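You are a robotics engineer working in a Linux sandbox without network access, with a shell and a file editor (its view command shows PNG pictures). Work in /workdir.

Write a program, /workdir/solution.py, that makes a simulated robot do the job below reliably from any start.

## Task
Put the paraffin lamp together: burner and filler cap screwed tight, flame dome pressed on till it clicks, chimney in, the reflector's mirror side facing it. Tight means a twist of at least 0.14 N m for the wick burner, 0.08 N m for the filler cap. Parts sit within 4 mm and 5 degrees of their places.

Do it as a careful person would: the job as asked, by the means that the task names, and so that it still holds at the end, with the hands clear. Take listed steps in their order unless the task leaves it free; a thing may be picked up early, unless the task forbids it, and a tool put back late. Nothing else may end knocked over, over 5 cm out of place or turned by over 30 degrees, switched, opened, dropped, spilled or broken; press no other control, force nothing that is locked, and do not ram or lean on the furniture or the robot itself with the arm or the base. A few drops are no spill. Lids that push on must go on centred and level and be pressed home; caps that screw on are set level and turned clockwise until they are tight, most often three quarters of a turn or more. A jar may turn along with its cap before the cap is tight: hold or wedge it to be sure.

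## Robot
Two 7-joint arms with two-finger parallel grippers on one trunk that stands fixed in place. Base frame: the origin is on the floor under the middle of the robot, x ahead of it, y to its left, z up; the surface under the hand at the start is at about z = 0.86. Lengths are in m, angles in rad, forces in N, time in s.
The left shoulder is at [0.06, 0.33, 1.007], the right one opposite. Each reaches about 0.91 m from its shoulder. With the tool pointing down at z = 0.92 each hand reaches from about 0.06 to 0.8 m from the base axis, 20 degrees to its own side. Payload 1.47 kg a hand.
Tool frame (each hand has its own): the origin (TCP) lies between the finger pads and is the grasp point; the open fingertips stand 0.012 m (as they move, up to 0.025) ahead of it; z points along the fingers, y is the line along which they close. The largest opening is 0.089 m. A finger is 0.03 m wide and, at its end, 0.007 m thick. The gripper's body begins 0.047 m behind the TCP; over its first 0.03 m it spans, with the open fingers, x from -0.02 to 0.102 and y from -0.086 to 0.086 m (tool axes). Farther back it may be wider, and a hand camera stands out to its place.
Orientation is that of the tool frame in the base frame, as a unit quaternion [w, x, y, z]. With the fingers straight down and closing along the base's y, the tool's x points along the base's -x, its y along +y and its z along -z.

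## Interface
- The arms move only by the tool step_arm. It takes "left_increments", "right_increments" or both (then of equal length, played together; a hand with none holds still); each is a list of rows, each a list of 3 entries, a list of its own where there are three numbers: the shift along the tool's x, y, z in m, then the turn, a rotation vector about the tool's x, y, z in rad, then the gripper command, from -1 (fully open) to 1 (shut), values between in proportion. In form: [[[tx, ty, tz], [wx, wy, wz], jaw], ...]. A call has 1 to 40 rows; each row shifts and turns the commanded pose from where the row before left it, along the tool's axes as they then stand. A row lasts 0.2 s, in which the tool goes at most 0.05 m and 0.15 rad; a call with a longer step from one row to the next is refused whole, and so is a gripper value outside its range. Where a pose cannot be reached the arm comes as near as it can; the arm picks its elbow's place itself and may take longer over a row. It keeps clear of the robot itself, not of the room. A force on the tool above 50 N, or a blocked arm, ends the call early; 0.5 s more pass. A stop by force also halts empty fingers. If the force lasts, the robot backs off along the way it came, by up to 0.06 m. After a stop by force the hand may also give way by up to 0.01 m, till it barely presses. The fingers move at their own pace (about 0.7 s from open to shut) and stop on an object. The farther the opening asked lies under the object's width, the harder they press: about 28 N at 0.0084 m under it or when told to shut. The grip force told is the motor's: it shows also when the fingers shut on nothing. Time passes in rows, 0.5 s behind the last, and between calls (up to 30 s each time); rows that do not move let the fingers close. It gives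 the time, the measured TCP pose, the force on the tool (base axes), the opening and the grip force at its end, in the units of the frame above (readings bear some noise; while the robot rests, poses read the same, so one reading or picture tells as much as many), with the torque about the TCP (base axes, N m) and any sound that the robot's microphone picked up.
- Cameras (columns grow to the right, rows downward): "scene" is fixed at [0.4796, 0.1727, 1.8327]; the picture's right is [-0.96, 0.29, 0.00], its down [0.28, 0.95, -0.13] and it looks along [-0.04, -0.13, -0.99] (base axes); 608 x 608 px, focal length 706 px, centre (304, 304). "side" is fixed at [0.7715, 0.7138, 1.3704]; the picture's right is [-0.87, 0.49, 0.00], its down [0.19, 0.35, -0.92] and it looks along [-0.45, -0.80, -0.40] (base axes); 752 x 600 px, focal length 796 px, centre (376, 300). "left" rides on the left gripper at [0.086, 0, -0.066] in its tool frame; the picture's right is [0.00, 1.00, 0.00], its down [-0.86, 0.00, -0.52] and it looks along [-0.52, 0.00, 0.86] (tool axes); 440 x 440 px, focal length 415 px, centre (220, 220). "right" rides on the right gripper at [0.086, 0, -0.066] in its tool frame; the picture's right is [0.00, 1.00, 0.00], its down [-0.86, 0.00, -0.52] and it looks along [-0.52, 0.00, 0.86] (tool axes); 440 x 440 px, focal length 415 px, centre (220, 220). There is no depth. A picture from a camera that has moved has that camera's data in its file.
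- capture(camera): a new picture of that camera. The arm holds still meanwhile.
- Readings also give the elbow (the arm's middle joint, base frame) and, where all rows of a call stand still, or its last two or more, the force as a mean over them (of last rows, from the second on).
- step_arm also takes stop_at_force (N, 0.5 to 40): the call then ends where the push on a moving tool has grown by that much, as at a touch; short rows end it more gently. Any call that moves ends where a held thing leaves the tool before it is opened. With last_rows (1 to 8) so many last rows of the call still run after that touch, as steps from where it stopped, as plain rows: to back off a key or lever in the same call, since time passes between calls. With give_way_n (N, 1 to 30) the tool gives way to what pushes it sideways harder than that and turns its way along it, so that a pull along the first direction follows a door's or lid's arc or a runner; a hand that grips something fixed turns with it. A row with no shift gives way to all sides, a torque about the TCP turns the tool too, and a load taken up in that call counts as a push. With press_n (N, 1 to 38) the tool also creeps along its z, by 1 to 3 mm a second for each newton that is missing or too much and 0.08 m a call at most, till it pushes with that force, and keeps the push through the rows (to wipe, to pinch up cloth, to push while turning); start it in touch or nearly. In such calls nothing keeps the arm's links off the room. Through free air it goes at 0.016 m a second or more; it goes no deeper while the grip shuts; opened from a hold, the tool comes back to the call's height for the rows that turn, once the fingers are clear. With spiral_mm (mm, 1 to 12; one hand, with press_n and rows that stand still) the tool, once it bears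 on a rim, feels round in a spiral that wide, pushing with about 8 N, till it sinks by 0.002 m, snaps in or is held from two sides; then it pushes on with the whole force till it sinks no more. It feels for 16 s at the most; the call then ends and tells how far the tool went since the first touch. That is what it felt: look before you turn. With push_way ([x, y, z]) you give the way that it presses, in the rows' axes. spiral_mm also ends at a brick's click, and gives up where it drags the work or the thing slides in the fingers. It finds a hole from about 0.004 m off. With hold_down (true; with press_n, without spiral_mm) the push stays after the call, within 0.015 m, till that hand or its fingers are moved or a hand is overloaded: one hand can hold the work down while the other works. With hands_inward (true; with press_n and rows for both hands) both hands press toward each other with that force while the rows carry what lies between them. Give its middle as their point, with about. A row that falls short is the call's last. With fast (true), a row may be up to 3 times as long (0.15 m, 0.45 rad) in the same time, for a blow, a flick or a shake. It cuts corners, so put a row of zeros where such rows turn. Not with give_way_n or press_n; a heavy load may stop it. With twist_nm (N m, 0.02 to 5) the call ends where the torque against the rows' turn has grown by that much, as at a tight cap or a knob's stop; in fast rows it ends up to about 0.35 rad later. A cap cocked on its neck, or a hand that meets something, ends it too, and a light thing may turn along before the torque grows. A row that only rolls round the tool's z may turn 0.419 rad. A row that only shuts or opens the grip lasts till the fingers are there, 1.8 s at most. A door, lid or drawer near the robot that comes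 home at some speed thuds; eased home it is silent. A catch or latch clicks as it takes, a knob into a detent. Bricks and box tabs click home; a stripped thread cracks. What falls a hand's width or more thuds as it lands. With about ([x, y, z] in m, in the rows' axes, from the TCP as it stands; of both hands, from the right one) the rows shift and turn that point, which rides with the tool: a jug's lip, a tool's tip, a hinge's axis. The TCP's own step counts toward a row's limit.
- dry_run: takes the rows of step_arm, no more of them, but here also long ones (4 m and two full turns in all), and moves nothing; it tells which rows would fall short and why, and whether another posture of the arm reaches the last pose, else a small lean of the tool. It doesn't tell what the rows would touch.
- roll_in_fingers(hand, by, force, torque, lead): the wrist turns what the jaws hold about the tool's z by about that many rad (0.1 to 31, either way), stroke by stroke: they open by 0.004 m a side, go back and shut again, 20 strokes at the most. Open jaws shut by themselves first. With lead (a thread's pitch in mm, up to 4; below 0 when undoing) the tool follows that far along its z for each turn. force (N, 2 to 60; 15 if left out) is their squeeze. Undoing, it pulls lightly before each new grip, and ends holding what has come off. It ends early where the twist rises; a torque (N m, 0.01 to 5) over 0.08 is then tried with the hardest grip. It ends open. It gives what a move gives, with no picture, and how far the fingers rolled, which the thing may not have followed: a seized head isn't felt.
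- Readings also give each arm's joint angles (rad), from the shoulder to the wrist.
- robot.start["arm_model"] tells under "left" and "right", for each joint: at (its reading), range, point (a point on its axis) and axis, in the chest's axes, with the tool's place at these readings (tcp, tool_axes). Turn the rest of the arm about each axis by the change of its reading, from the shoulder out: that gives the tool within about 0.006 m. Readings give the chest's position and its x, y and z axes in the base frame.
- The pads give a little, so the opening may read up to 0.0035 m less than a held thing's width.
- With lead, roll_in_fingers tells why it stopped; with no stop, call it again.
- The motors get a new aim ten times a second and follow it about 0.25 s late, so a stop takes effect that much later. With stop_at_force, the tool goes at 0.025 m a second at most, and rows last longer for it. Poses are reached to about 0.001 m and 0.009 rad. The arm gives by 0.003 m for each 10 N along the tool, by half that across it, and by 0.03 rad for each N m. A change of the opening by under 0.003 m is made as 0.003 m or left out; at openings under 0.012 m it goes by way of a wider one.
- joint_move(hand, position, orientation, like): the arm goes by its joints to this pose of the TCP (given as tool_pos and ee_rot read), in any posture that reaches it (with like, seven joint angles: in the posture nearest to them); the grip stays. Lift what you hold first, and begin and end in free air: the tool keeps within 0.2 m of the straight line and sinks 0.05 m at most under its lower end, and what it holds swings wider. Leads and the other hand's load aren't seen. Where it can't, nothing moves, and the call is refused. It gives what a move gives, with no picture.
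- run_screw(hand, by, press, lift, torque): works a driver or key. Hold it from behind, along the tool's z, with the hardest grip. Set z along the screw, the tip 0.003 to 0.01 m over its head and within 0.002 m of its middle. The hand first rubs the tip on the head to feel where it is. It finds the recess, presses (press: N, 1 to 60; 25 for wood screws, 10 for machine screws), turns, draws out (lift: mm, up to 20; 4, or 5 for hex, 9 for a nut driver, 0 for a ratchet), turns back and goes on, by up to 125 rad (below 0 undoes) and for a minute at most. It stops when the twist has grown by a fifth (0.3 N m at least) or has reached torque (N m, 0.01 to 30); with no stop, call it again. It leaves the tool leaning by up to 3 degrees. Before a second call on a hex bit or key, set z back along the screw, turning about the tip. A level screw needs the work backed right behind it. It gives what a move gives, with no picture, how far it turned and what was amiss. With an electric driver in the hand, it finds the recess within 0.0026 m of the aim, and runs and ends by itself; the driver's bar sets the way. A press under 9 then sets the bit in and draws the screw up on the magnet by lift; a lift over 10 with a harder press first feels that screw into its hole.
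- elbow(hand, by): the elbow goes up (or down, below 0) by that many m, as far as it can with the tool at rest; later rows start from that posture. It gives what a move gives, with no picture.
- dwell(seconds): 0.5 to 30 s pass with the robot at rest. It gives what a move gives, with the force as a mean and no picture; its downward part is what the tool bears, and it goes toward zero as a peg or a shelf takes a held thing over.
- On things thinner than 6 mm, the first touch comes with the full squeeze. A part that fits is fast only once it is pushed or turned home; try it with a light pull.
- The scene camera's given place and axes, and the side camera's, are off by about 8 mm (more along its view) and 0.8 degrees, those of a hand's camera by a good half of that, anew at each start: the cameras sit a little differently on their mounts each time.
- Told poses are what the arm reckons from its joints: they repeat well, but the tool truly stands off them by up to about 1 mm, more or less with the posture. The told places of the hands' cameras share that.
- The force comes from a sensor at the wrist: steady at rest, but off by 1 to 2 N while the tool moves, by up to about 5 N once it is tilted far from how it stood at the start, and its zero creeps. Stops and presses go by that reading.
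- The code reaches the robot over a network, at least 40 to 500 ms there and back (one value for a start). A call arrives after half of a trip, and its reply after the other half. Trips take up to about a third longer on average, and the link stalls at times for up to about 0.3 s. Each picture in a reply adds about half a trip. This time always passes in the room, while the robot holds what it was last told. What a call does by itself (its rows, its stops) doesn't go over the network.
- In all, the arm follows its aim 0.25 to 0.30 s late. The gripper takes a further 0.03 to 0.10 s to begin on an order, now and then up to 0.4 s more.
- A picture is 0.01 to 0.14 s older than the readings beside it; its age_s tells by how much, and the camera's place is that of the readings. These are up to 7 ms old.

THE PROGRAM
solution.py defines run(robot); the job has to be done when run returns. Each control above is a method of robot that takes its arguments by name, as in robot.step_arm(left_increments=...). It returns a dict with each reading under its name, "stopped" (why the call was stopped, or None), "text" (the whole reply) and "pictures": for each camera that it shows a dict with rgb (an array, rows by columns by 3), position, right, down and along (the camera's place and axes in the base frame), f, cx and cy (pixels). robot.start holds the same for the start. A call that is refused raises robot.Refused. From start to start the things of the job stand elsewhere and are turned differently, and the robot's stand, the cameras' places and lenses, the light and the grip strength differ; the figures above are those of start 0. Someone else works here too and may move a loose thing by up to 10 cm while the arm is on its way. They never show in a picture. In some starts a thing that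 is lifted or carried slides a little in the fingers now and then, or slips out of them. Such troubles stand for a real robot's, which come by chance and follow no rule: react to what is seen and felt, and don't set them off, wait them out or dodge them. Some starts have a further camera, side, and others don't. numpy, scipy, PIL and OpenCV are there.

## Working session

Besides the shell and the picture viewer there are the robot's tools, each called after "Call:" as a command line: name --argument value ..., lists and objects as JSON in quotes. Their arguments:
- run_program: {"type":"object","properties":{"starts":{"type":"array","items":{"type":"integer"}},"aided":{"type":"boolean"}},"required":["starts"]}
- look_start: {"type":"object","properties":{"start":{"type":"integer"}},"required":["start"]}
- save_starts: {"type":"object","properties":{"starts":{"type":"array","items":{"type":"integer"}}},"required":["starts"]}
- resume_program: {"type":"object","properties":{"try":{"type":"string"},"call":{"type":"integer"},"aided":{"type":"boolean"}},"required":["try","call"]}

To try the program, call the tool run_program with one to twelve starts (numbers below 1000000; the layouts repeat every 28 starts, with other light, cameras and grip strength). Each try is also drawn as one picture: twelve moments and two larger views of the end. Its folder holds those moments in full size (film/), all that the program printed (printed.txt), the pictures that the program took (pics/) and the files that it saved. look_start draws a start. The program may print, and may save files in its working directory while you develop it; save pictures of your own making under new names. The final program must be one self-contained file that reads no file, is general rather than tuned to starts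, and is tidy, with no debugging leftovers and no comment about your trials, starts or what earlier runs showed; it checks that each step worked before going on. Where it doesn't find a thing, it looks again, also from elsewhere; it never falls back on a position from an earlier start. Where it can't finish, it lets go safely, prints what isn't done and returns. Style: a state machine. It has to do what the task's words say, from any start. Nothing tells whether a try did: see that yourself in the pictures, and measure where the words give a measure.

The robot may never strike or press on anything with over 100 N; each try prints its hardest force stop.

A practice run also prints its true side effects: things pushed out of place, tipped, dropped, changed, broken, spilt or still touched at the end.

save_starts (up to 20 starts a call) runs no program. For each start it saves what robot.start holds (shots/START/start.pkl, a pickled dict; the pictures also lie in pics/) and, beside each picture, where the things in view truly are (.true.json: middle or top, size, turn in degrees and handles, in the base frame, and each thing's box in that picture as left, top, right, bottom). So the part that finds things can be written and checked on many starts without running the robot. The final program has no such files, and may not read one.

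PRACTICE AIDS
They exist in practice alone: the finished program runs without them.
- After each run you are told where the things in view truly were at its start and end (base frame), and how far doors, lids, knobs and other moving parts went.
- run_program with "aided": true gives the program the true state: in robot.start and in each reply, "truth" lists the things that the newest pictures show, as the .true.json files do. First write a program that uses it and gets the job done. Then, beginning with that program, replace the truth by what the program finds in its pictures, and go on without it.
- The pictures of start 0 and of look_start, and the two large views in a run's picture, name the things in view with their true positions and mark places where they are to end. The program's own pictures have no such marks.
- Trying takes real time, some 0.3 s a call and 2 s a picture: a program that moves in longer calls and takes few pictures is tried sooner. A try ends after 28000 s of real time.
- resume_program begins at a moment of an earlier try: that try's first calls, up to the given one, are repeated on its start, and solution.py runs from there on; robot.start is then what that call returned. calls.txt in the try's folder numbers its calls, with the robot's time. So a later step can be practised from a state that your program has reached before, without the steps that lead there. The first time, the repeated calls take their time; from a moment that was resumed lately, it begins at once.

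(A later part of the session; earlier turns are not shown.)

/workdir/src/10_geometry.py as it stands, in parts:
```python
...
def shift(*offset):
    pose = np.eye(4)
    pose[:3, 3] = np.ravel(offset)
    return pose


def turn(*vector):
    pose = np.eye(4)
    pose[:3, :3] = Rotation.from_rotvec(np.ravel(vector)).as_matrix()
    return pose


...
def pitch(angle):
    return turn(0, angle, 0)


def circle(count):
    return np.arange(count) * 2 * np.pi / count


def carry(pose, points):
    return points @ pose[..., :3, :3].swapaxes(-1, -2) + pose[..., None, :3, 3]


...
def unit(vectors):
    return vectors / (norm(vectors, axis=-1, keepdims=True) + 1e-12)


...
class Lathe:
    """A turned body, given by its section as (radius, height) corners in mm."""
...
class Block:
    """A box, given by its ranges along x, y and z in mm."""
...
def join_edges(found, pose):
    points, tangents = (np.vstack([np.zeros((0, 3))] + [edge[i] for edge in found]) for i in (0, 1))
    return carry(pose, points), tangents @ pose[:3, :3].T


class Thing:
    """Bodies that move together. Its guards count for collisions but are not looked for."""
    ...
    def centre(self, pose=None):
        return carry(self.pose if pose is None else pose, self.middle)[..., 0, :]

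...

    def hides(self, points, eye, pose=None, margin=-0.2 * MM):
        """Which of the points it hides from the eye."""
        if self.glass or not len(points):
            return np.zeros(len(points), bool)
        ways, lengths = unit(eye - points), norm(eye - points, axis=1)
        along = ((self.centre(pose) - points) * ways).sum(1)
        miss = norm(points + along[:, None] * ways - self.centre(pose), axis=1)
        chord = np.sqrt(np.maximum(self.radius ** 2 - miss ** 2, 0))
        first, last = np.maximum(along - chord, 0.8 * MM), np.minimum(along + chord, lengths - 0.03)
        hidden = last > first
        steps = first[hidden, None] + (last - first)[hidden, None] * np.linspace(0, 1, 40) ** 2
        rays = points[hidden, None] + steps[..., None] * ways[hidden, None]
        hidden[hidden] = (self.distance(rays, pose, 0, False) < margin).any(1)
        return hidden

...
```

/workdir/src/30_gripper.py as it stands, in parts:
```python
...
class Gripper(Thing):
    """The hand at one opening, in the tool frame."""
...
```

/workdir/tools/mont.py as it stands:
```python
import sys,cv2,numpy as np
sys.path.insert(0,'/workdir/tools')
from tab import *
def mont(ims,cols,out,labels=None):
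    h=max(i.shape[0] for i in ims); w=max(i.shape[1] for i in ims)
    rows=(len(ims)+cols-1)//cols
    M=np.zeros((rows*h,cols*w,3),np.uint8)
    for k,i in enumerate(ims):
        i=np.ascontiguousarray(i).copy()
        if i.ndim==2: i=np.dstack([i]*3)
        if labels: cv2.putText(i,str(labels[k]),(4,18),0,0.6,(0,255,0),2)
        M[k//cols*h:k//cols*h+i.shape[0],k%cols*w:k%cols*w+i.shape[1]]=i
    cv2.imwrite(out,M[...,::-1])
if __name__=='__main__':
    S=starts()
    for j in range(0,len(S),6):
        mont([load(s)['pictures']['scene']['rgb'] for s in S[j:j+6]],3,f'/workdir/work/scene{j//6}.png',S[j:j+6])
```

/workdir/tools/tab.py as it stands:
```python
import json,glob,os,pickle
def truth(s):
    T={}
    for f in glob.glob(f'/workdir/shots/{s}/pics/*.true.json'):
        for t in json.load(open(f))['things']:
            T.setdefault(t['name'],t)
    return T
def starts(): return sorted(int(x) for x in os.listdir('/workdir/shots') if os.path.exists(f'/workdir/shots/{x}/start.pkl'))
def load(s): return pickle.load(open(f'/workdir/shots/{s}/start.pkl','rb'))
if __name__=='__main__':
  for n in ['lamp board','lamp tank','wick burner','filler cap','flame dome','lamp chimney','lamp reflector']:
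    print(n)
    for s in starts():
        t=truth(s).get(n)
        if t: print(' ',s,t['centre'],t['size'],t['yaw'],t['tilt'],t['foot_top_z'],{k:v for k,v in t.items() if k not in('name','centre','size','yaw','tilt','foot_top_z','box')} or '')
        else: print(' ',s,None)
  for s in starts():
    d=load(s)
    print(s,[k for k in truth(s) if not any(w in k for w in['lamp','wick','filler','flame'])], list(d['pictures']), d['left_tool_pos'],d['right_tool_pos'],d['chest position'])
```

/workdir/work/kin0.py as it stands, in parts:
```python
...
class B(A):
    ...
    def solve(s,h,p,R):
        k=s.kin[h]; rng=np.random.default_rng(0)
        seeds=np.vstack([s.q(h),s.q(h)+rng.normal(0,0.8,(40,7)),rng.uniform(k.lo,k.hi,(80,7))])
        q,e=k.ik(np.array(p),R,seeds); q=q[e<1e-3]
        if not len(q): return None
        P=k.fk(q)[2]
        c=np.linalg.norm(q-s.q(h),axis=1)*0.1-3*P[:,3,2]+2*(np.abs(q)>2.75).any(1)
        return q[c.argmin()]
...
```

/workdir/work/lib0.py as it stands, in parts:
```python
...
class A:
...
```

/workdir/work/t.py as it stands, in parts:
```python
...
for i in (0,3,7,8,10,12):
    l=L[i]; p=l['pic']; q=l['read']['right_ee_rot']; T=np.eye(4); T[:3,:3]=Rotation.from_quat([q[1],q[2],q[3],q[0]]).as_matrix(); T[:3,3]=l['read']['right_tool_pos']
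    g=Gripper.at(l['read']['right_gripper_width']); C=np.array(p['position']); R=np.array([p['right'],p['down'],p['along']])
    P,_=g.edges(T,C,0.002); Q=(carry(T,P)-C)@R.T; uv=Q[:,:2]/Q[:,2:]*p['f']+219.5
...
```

View /workdir/work/m.png

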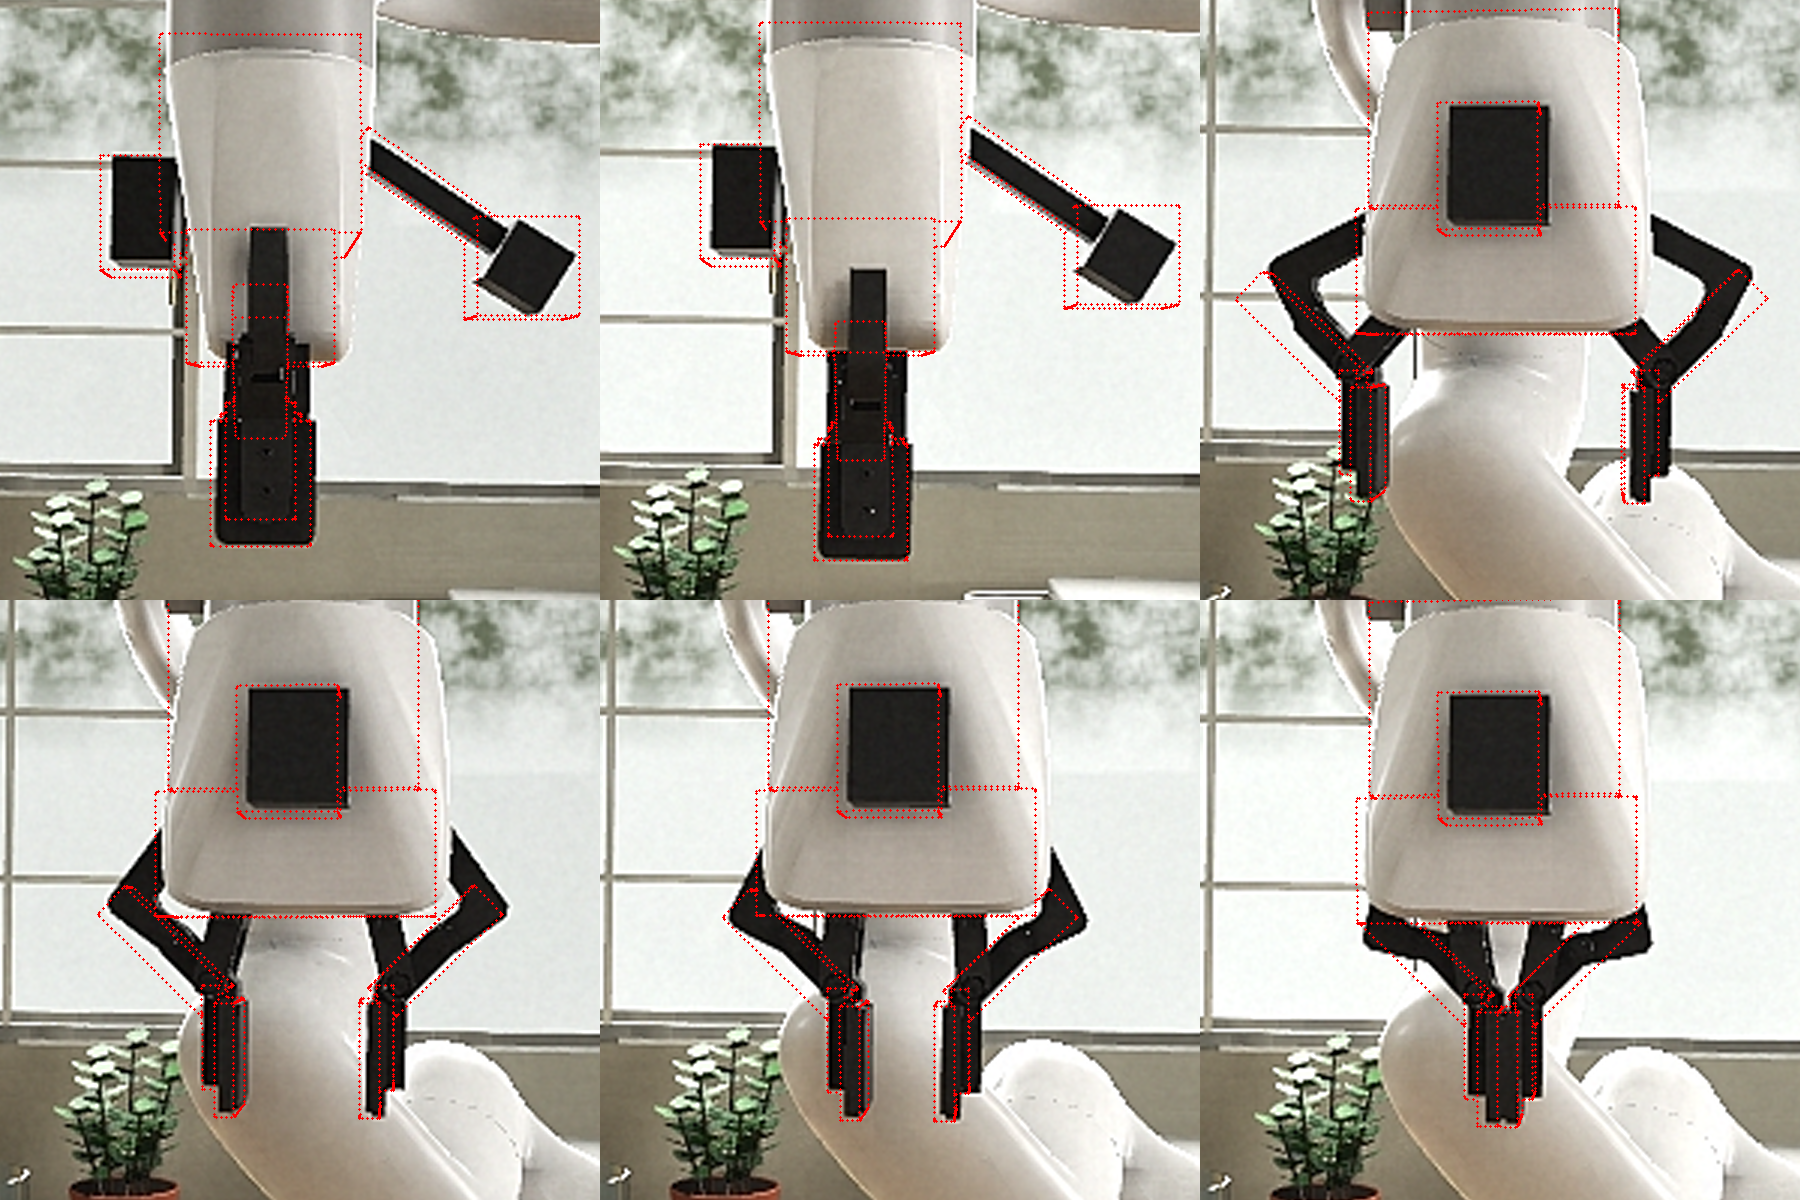

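```bash
cd /workdir; cat > src/40_vision.py <<'E'
# --------------------------------------------------------------------------
# Vision: fitting the edges of known shapes to pictures
# --------------------------------------------------------------------------

class Estimate:
    """A pose that a fit may change: shifts and turns in the pivot's frame, each with its spread."""

    def __init__(self, sigma, base=np.eye(4), pivot=np.eye(4)):
        self.sigma, self.base, self.pivot = np.array(sigma, float), base, pivot
        self.change = np.zeros(6)

    @property
    def frame(self):
        return self.pivot @ shift(self.change[:3])

    @property
    def pose(self):
        return self.frame @ turn(self.change[3:]) @ inv(self.pivot) @ self.base


def sample(image, pixels):
    pixels = pixels.astype(np.float32)
    return cv2.remap(image, pixels[..., 0], pixels[..., 1], cv2.INTER_LINEAR, borderMode=cv2.BORDER_REPLICATE)


class View:
    """A picture, its camera, and the robot's parts that stood in its way."""
    OPPONENT = np.array([[0.33, 0.8, 0.4], [0.33, -0.8, 0.4], [0.33, 0.0, -0.8]], np.float32)

    def __init__(self, picture, mount, hands=(), balls=np.zeros((0, 4))):
        self.rgb, self.mount, self.hands, self.balls = picture["rgb"], mount, hands, balls
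        left, _, right = np.linalg.svd(np.column_stack([picture[key] for key in ("right", "down", "along")]))
        self.told = shift(picture["position"])
        self.told[:3, :3] = left @ right
        self.slack = Estimate([0.5 * MM] * 3 + [0.001] * 3, pivot=shift(picture["position"]))
        self.focal, self.middle = picture["f"], np.array([picture["cx"], picture["cy"]]) - 0.5
        self.tones = cv2.GaussianBlur(self.rgb.astype(np.float32) @ self.OPPONENT, (0, 0), 0.7)
        self.grains = {}
        self.update()

    def update(self):
        self.pose = self.slack.pose @ self.told @ self.mount.pose
        self.eye = self.pose[:3, 3]

    def project(self, points):
        local = (points - self.eye) @ self.pose[:3, :3]
        return self.middle + self.focal * local[..., :2] / np.maximum(local[..., 2:], 1e-3)

    def shows(self, pixels, border=3):
        return ((pixels > border) & (pixels < np.array(self.rgb.shape[1::-1]) - 1 - border)).all(-1)

    def pixel_size(self, point):
        return norm(point - self.eye) / self.focal

    def ground(self, pixels, height):
        """Where the pixels' rays meet a level plane."""
        pixels = np.atleast_2d(pixels)
        rays = np.c_[(pixels - self.middle) / self.focal, np.ones(len(pixels))] @ self.pose[:3, :3].T
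        return self.eye + rays * (height - self.eye[2]) / rays[:, 2:]

    def hidden(self, points, others=()):
        hidden = behind_balls(points, self.eye, self.balls)
        for hand, pose in self.hands:
            hidden |= hand.hides(points, self.eye, pose, margin=1 * MM)
        for thing in others:
            hidden |= thing.hides(points, self.eye)
        return hidden

    def grain(self, blur):
        """At each pixel, how clear an edge is and which way it runs (as a doubled angle)."""
        if blur not in self.grains:
            tones = cv2.GaussianBlur(self.tones, (0, 0), blur / 3)
            dy, dx = np.gradient(tones * (1 + blur) ** 0.5, axis=(0, 1))
            tensor = np.dstack([(dx * dx - dy * dy).sum(2), 2 * (dx * dy).sum(2), (dx * dx + dy * dy).sum(2)])
            tensor = cv2.GaussianBlur(tensor, (0, 0), blur * 0.6)
            self.grains[blur] = np.pad(tensor[1:-1, 1:-1, :2] / (tensor[1:-1, 1:-1, 2:] + 60), ((1, 1), (1, 1), (0, 0)))
        return self.grains[blur]

    def normals(self, points, tangents):
        along = unit(self.project(points + 1e-4 * tangents) - self.project(points))
        return along[:, ::-1] * [1, -1]

    def match(self, points, tangents, reach):
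        """The picture's edge nearest to each model point: its pixel, normal and weight."""
        pixels, normals = self.project(points), self.normals(points, tangents)
        steps = np.arange(-reach - 1, reach + 1.01, 0.5)
        lines = pixels[:, None] + steps[:, None] * normals[:, None]
        tones = sum(sample(self.tones, lines + side * normals[:, None, ::-1] * [1, -1]) for side in (-1.2, 0, 1.2)) / 3
        slope, steps = norm(tones[:, 2:] - tones[:, :-2], axis=2), steps[2:-2]
        peaks = (slope[:, 1:-1] >= slope[:, 2:]) & (slope[:, 1:-1] > slope[:, :-2])
        merit = peaks * np.sqrt(slope[:, 1:-1]) * np.exp(-0.5 * (steps / (0.6 * reach)) ** 2)
        best = merit.argmax(1)
        before, peak, after = (slope[np.arange(len(best)), best + k] for k in range(3))
        offset = steps[best] + np.clip(0.25 * (before - after) / np.minimum(before - 2 * peak + after, -1e-6), -1, 1)
        weight = (merit.max(1) > 0) * peak ** 2 / (peak ** 2 + 25) * self.shows(pixels)
        return pixels + offset[:, None] * normals, normals, weight


def behind_balls(points, eye, balls):
    ways, offsets = unit(eye - points), balls[:, :3] - points[:, None]
    along = np.clip((offsets * ways[:, None]).sum(2), 0, norm(eye - points, axis=1)[:, None])
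    return (norm(offsets - along[..., None] * ways[:, None], axis=2) < balls[:, 3]).any(1)


def visible_edges(thing, pose, view, others=()):
    """The thing's edges that this view shows, in the thing's own frame."""
    points, tangents = thing.edges(pose, view.eye, 3 * view.pixel_size(thing.centre(pose)))
    placed = carry(pose, points)
    seen = view.shows(view.project(placed))
    seen[seen] = ~view.hidden(placed[seen], [other for other in others if other is not thing])
    return points[seen], tangents[seen]


def leverage(frame, points, gradients):
    """How residuals with these gradients change when the points shift and turn in the frame."""
    local = gradients @ frame[:3, :3]
    return np.c_[local, np.cross(carry(inv(frame), points), local)]


def fit(subjects, views, others=(), reaches=(6, 4, 3, 2), cameras=()):
    """Moves the estimates of {thing: Estimate} until the things' edges lie on the pictures' edges.

    Cameras names what else may move: the "slack" of each view, the "mount" of each camera.
    """
    unknowns = list(dict.fromkeys([*subjects.values(), *(getattr(v, c) for c in cameras for v in views)]))
    columns = {unknown: slice(6 * i, 6 * i + 6) for i, unknown in enumerate(unknowns)}
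    sigma = np.concatenate([unknown.sigma for unknown in unknowns])
    for reach in reaches:
        edges = {(thing, view): visible_edges(thing, estimate.pose, view, others)
                 for thing, estimate in subjects.items() for view in views}
        for _ in range(3):
            matrix = np.eye(len(sigma))
            vector = np.concatenate([unknown.change for unknown in unknowns]) / np.maximum(sigma, 1e-9)
            for (thing, view), (points, tangents) in edges.items():
                if len(points) < 3:
                    continue
                estimate = subjects[thing]
                pose = estimate.pose
                points, tangents = carry(pose, points), tangents @ pose[:3, :3].T
                targets, normals, weights = view.match(points, tangents, reach)
                pixels, depth = view.project(points), (points - view.eye) @ view.pose[:3, 2]
                residuals = ((pixels - targets) * normals).sum(1)
                gradients = np.c_[view.focal * normals, ((view.middle - pixels) * normals).sum(1)]
                gradients = gradients @ view.pose[:3, :3].T / depth[:, None]
                jacobian = np.zeros((len(points), len(sigma)))
                jacobian[:, columns[estimate]] = leverage(estimate.frame, points, gradients)
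                for unknown, frame in ((view.slack, view.slack.frame), (view.mount, view.pose)):
                    if unknown in columns:
                        jacobian[:, columns[unknown]] = -leverage(frame, points, gradients)
                jacobian *= sigma
                weighted = jacobian.T * weights / (1 + (3 * residuals / reach) ** 2)
                matrix += weighted @ jacobian
                vector += weighted @ residuals
            step = -sigma * np.linalg.solve(matrix, vector)
            for unknown in unknowns:
                unknown.change += step[columns[unknown]]
            for view in views:
                view.update()
E
cat > work/dev.py <<'E'
import sys,pickle,glob,time; sys.path.insert(0,'/workdir/tools')
from mont import *
def src(*pre):
    return ''.join(open(f).read()+'\n\n' for f in sorted(glob.glob('/workdir/src/*.py')) if not pre or f.split('/')[-1][:2] in pre)
def overlay(view,items,c=None,half=None,out=600,others=(),raw=False):
    G=sys.modules['__main__'].__dict__
    uv=[view.project(G['carry'](p,G['visible_edges'](t,p,view,others)[0])) for t,p in items]
    if c is None:
        a=view.project(G['carry'](items[0][1],items[0][0].points)); c=(a.min(0)+a.max(0))/2; half=half or np.ptp(a,axis=0).max()*0.6+5
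    sc=out/2/half; A=np.array([[sc,0,-(c[0]-half)*sc],[0,sc,-(c[1]-half)*sc]],float)
    im=cv2.warpAffine(view.rgb,A,(out,out),flags=cv2.INTER_CUBIC)
    if not raw:
        for u in np.vstack(uv)*sc+A[:,2]: cv2.circle(im,tuple(u.round().astype(int)),1,(0,255,255),-1)
    return im
E
cat > work/shape.py <<'E'
from dev import *
exec(src('10','30','40'))
from scipy.optimize import least_squares
def shapefit(build,x,sig,views,reaches):
    "build(x)-> list of (bodies, pose, view ids, glass)"
    names=[k for k in x if sig.get(k,0)>0]; x0=dict(x); x=dict(x)
    def cams(y):
        for v in views:
            v.mount.change=np.array([y[f'{v.cam}{i}'] for i in range(6)])*MM; v.update()
    for reach in reaches:
        cams(x); M=[]
        for j,(bodies,pose,ids,glass) in enumerate(build(x,True)):
            th=Thing('',bodies,glass=glass)
            for i in ids:
                v=views[i]; eye=carry(inv(pose),v.eye)[0]
                P,T=join_edges([b.edges(eye,0.002) for b in bodies],np.eye(4)); vis=~th.hides(P,eye,np.eye(4))
                P=carry(pose,P); T=T@pose[:3,:3].T; vis&=~v.hidden(P)
                t,n,w=v.match(P,T,reach); M.append((j,v,t,n,w*vis))
        def res(p):
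            y=dict(x); y.update({k:x0[k]+a*sig[k] for k,a in zip(names,p)}); cams(y); B=build(y,False); out=[]
            for j,v,t,n,w in M:
                bodies,pose,_,_=B[j]; eye=carry(inv(pose),v.eye)[0]
                P,_=join_edges([b.edges(eye,0.002) for b in bodies],pose)
                out.append(np.sqrt(w)*((v.project(P)-t)*n).sum(1))
            return np.r_[np.concatenate(out),0.5*p]
        r=least_squares(res,[(x[k]-x0[k])/sig[k] for k in names],loss='cauchy',f_scale=reach/4,max_nfev=5)
        x.update({k:x0[k]+a*sig[k] for k,a in zip(names,r.x)})
        print(reach,'med',np.median(np.abs(r.fun[r.fun!=0])).round(3),flush=True)
    cams(x); return x
# fixed point counts so that the parameters can vary
def spread(a,b,s): return a+np.outer((np.arange(12)+.5)/12,b-a)
def ring(self,radius,height,spacing):
    a=circle(72); c,s=np.cos(a),np.sin(a); return np.c_[radius*c,radius*s,height+0*c],np.c_[-s,c,0*c]
Lathe.ring=ring
def lathe(full,section,rims=(),flanks=(),at=np.eye(4)):
    if full: return Lathe(section,rims,flanks,at)
    l=Lathe.__new__(Lathe); l.section=np.array(section)*MM; l.rims,l.flanks,l.at,l.back=rims,flanks,at,inv(at); return l
def mkview(l,cam):
    hands=[]
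    for h in HANDS:
        if 'read' in l:
            q=l['read'][h+'_ee_rot']; T=shift(l['read'][h+'_tool_pos']); T[:3,:3]=Rotation.from_quat([q[1],q[2],q[3],q[0]]).as_matrix(); hands.append((Gripper.at(l['read'][h+'_gripper_width']),T))
    v=View(l['pic'],Estimate([1]*6),hands); v.cam=cam; return v
E
cat > work/g3.py <<'E'
exec(open('shape.py').read())
L4=pickle.load(open('/workdir/runs/004_start6/log.pkl','rb')); L=pickle.load(open('/workdir/runs/010_start6/log.pkl','rb'))
views=[mkview(l,'r') for l in L4[6:10]]+[mkview(l,'l') for l in L[:5]]
old=pickle.load(open('x6b.pkl','rb'))
x=dict(tx=old['tx'],ty=old['ty'],ta=0,ux=547,uy=-25,ua=0,R=80,H1=46,Rt=71.5,H=55,nr=16.5,nh=68.8,nri=14.4,fr=9.4,fri=6.7,fy=-58,
 sx=64,sa=5.5,sb=12,sh=82,si=2.5,sj=9,
 gx=458,gy=149,g0=24,z1=12,g2=29.5,z2=38,g3=27.5,z3=60,g4=20.5,z4=95,g5=18,g6=15.5,
 rx=649,ry=130,rp=-2,rr=0,ra=0,pw=8,pt=2,ph=110,dr=52,dz=105,d0=2,d1=5,dm=49,
 bx=572,by=-25,ba=0,kx=77,ky=155,ka=16,kb=20,kh=28)
for i in range(6): x[f'r{i}']=old[f'cam{i}']*1000; x[f'l{i}']=0
sig={k:2 for k in x}
for i in range(6): sig[f'r{i}']=0.5; sig[f'l{i}']=5 if i<3 else 8
sig.update(gx=1,gy=1,ux=1,uy=1,tx=.5,ty=.5,z1=5,z2=5,z3=5,z4=8,ph=6,kx=4,ka=4,kb=4)
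def build(x,full):
    globals().update({'_'+k:v for k,v in x.items()})
    tank=[lathe(full,[(0,0),(_R,0),(_R,_H1),(_Rt,_H),(0,_H)],[1,2,3],[1]),
      Block((_sx-_sa,_sx+_sa),(-_sb,_sb),(_H,_sh))]
    necks=[lathe(full,[(0,_H),(_nr,_H),(_nr,_nh-2),(_nri,_nh),(0,_nh)],[3],[1]),lathe(full,[(0,_H),(_fr,_H),(_fr,_nh-2),(_fri,_nh),(0,_nh)],[3],[1],shift(0,_fy*MM,0))]
    chim=[lathe(full,[(_g0-2,0),(_g0,0),(_g0,_z1),(_g2,_z2),(_g3,_z3),(_g4,_z4),(_g5,165),(_g6,165)],[1,6,7],[1,2,3,4,5])]
    refl=[Block((-_pt,_pt),(-_pw,_pw),(_kh,_ph)),lathe(full,[(0,_d0),(_dr,_d0),(_dr,_d1),(_dm,_d1),(0,_d1)],[2,3],[],shift(0,0,_dz*MM)@pitch(-np.pi/2))]
    board=[Block((-120,120),(-220,220),(-12,0)),Block((_kx-_ka,_kx+_ka),(_ky-_kb,_ky+_kb),(0,_kh))]
    at=lambda a,b,c=0:shift(a*MM,b*MM,.872)@yaw(np.radians(c))
    return [(tank+necks,at(_tx,_ty,_ta),[0,1,2,3],False),(tank,at(_ux,_uy,_ua),[4,5,6,7,8],False),(chim,at(_gx,_gy),[4,5,6],True),
      (refl,at(_rx,_ry,_ra)@turn(np.radians(_rr),np.radians(_rp),0),[2,3,4,5,7,8],False),(board,at(_bx,_by,_ba),range(9),False)]
x=shapefit(build,x,{k:v for k,v in sig.items() if k[0]=='l'},views,(12,8,5))
x=shapefit(build,x,sig,views,(7,5,4,3,2))
print({k:round(float(v),1) for k,v in x.items()}); pickle.dump(x,open('x7.pkl','wb'))
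B=[(Thing('',b,glass=g),p) for b,p,_,g in build(x,True)]
sock=lambda v:v.project(np.array([.61,-.025,.945]))
mont([overlay(views[0],[B[0]],sock(views[0]),45),overlay(views[3],[B[0]],sock(views[3]),45),overlay(views[4],[B[2]]),overlay(views[5],[B[2]]),overlay(views[7],[B[3],B[4]]),overlay(views[8],[B[3],B[4]])],3,'m.png')
E
cd work; time python g3.py
```

```text
12 med nan
8 med nan
5 med nan
7 med nan
5 med nan
4 med nan
3 med nan
2 med nan
{'tx': 545.7, 'ty': -23.3, 'ta': 0.0, 'ux': 547.0, 'uy': -25.0, 'ua': 0.0, 'R': 80.0, 'H1': 46.0, 'Rt': 71.5, 'H': 55.0, 'nr': 16.5, 'nh': 68.8, 'nri': 14.4, 'fr': 9.4, 'fri': 6.7, 'fy': -58.0, 'sx': 64.0, 'sa': 5.5, 'sb': 12.0, 'sh': 82.0, 'si': 2.5, 'sj': 9.0, 'gx': 458.0, 'gy': 149.0, 'g0': 24.0, 'z1': 12.0, 'g2': 29.5, 'z2': 38.0, 'g3': 27.5, 'z3': 60.0, 'g4': 20.5, 'z4': 95.0, 'g5': 18.0, 'g6': 15.5, 'rx': 649.0, 'ry': 130.0, 'rp': -2.0, 'rr': 0.0, 'ra': 0.0, 'pw': 8.0, 'pt': 2.0, 'ph': 110.0, 'dr': 52.0, 'dz': 105.0, 'd0': 2.0, 'd1': 5.0, 'dm': 49.0, 'bx': 572.0, 'by': -25.0, 'ba': 0.0, 'kx': 77.0, 'ky': 155.0, 'ka': 16.0, 'kb': 20.0, 'kh': 28.0, 'r0': 2.8, 'l0': 0.0, 'r1': 0.2, 'l1': 0.0, 'r2': -3.0, 'l2': 0.0, 'r3': 12.4, 'l3': 0.0, 'r4': -4.2, 'l4': 0.0, 'r5': -4.4, 'l5': 0.0}
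numpy/_core/fromnumeric.py:3860: RuntimeWarning: Mean of empty slice.
  return _methods._mean(a, axis=axis, dtype=dtype,
numpy/_core/_methods.py:144: RuntimeWarning: invalid value encountered in scalar divide
  ret = ret.dtype.type(ret / rcount)

real	0m8.238s
user	0m8.193s
sys	0m0.306s
```

View /workdir/work/m.png

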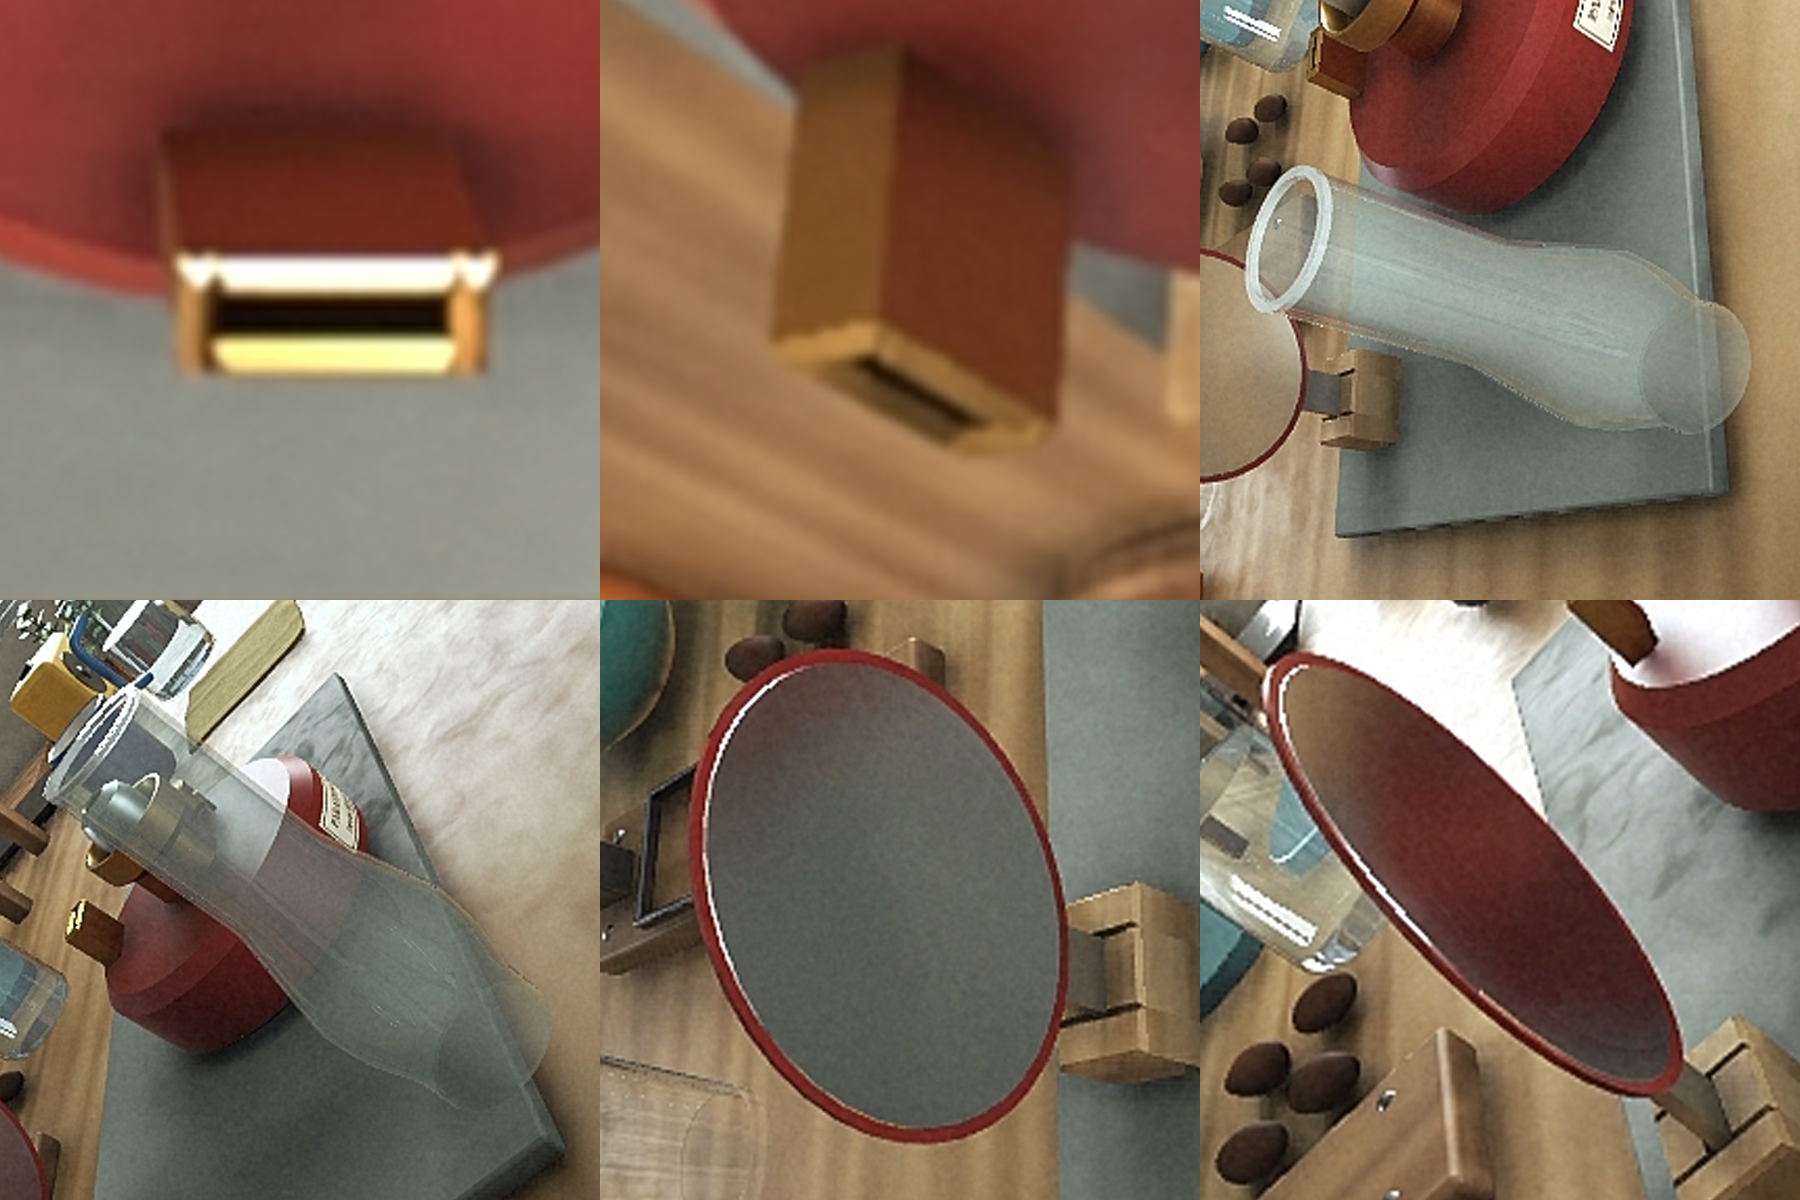

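```bash
cd /workdir; sed -i 's/self.distance(rays, pose, 0, False) < margin/self.distance(rays, pose, guards=False) < margin/; s/margin=-0.2 \* MM/margin=-0.3 * MM/' src/10_geometry.py; cd work; time python g3.py
```

```text
12 med 1.232
8 med 0.999
5 med 0.809
7 med 0.646Traceback (most recent call last):
  File "/workdir/work/g3.py", line 26, in <module>
    x=shapefit(build,x,sig,views,(7,5,4,3,2))
  File "<string>", line 26, in shapefit
    return func(*args, **kwargs)
    result = trf(vector_fun.fun, vector_fun.jac, x0, f0, J0, lb, ub, ftol, xtol,
                 gtol, max_nfev, x_scale, loss_function, tr_solver,
                 tr_options.copy(), verbose, callback=callback_wrapped)
    return trf_no_bounds(
        fun, jac, x0, f0, J0, ftol, xtol, gtol, max_nfev, x_scale,
        loss_function, tr_solver, tr_options, verbose, callback=callback)
    f_new = fun(x_new)
    self._update_fun()
    ~~~~~~~~~~~~~~~~^^
    self.f = self.fun_wrapped(xp_copy(self.x))
             ~~~~~~~~~~~~~~~~^^^^^^^^^^^^^^^^^
    return np.atleast_1d(self.fun(x))
                         ~~~~~~~~^^^
    return self.f(x, *self.args, **self.kwargs)
           ~~~~~~^^^^^^^^^^^^^^^^^^^^^^^^^^^^^^
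  File "<string>", line 24, in res
ValueError: operands could not be broadcast together with shapes (288,2) (312,2) 

real	0m8.616s
user	0m10.546s
sys	0m0.151s
```

View /workdir/work/m.png

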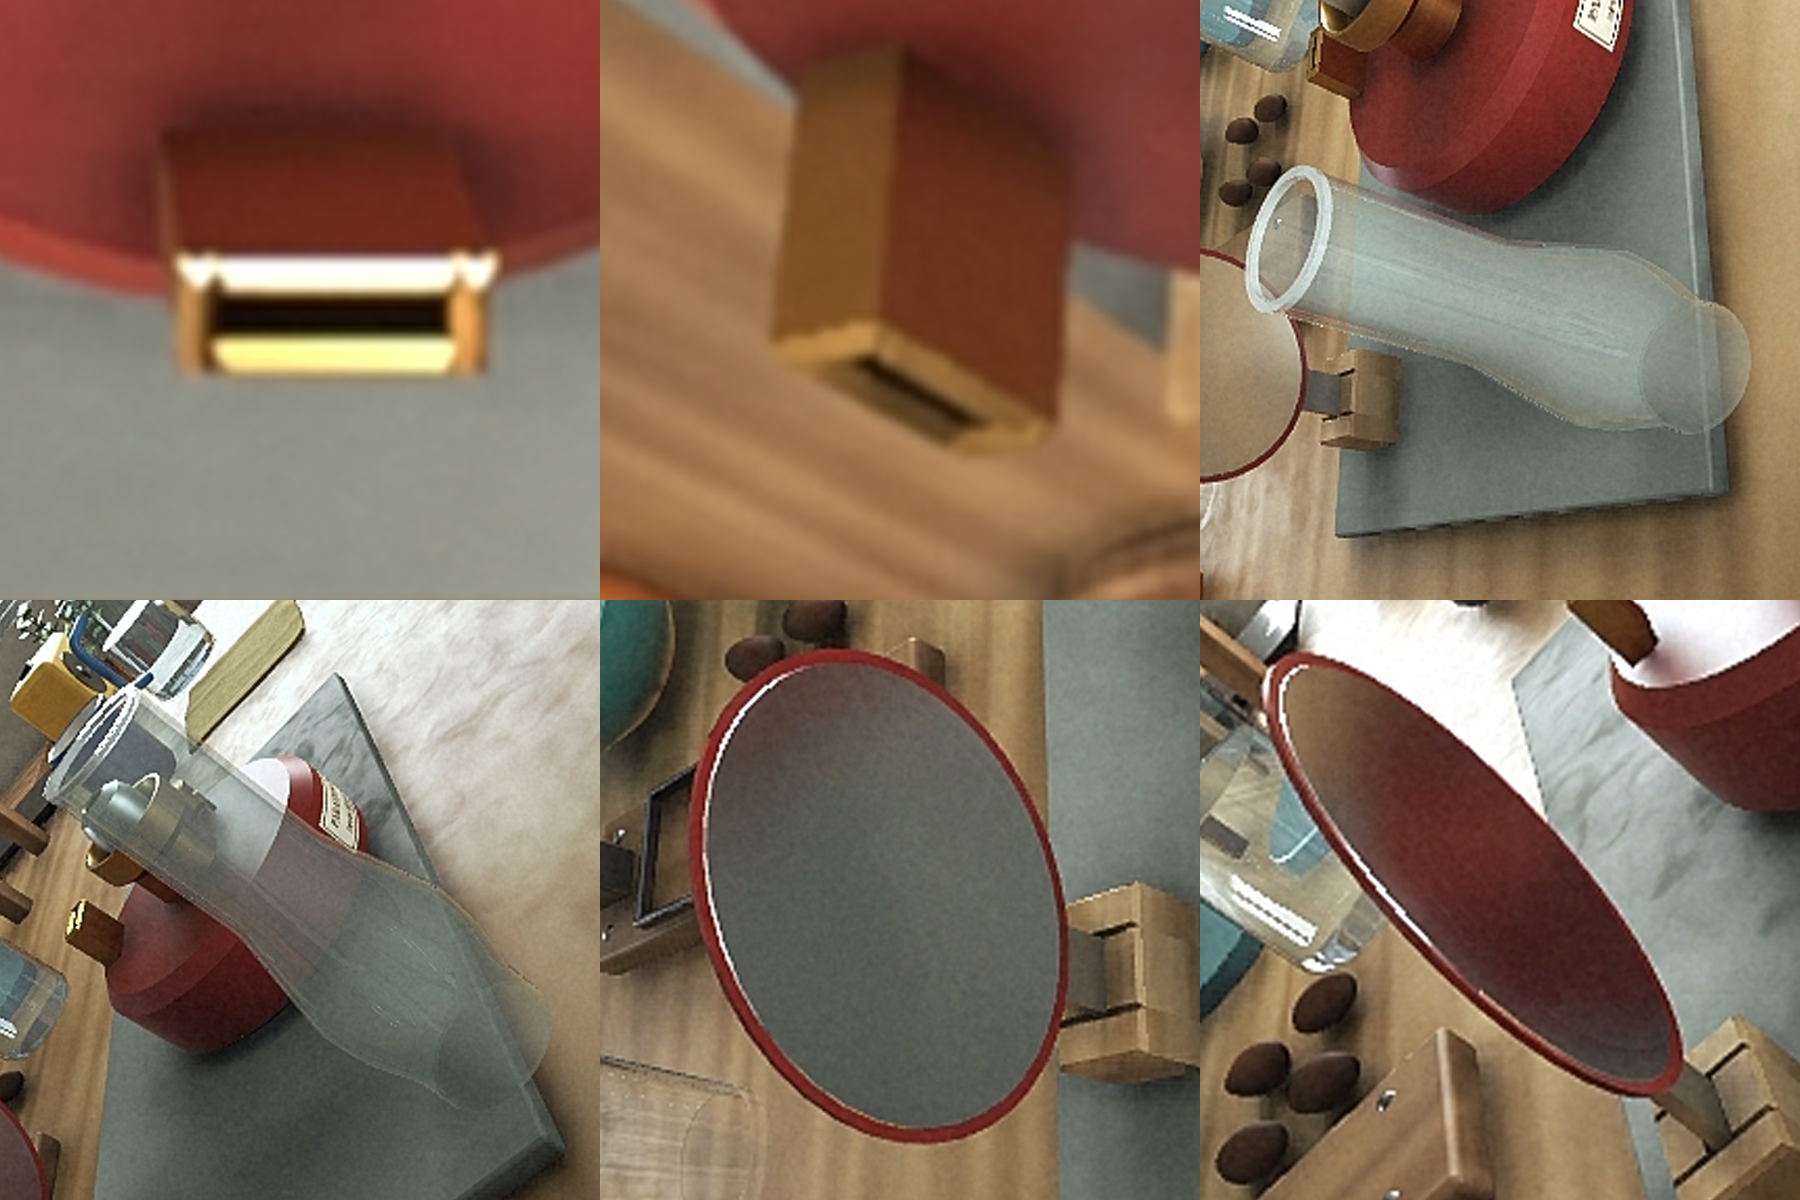

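```bash
cd /workdir/work; python - <<'E'
s=open('g3.py').read()
s=s.replace("(chim,at(_gx,_gy),[4,5,6],True),","(chim,at(_gx,_gy),[4,5],True),")
s=s.replace("range(9),False)]","range(9),False),([lathe(full,chim[0].section/MM,[6,7])],at(_gx,_gy),[6],True)]")
s=s.replace("],3,'m.png')","],3,'m.png')").replace("[B[2]]),","[B[2]],out=500),").replace("45),","45,out=500),").replace("B[4]])","B[4]],out=500)")
open('g3.py','w').write(s)
E
time python g3.py
```

```text
12 med 1.209
8 med 0.988
5 med 0.803
7 med 0.628
5 med 0.486
4 med 0.403
3 med 0.362
2 med 0.327
{'tx': 545.6, 'ty': -23.7, 'ta': -0.5, 'ux': 547.8, 'uy': -24.8, 'ua': -1.3, 'R': 79.6, 'H1': 46.0, 'Rt': 71.6, 'H': 54.2, 'nr': 16.6, 'nh': 68.1, 'nri': 14.4, 'fr': 9.2, 'fri': 7.0, 'fy': -57.8, 'sx': 61.9, 'sa': 5.3, 'sb': 13.4, 'sh': 80.2, 'si': 2.5, 'sj': 9.0, 'gx': 457.8, 'gy': 149.6, 'g0': 24.9, 'z1': 18.5, 'g2': 29.0, 'z2': 40.0, 'g3': 29.6, 'z3': 55.2, 'g4': 18.9, 'z4': 100.5, 'g5': 18.4, 'g6': 15.4, 'rx': 649.2, 'ry': 130.5, 'rp': -1.5, 'rr': 0.1, 'ra': -0.5, 'pw': 11.7, 'pt': -0.0, 'ph': 110.0, 'dr': 52.1, 'dz': 104.8, 'd0': 2.0, 'd1': 7.7, 'dm': 49.1, 'bx': 572.0, 'by': -24.8, 'ba': 0.1, 'kx': 80.8, 'ky': 155.1, 'ka': 14.3, 'kb': 22.4, 'kh': 28.3, 'r0': 4.1, 'l0': 0.2, 'r1': -0.8, 'l1': 1.0, 'r2': -3.0, 'l2': 9.1, 'r3': 10.5, 'l3': 1.2, 'r4': -10.5, 'l4': 0.5, 'r5': 6.1, 'l5': 6.8}
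real	0m22.911s
user	0m27.892s
sys	0m0.143s
```

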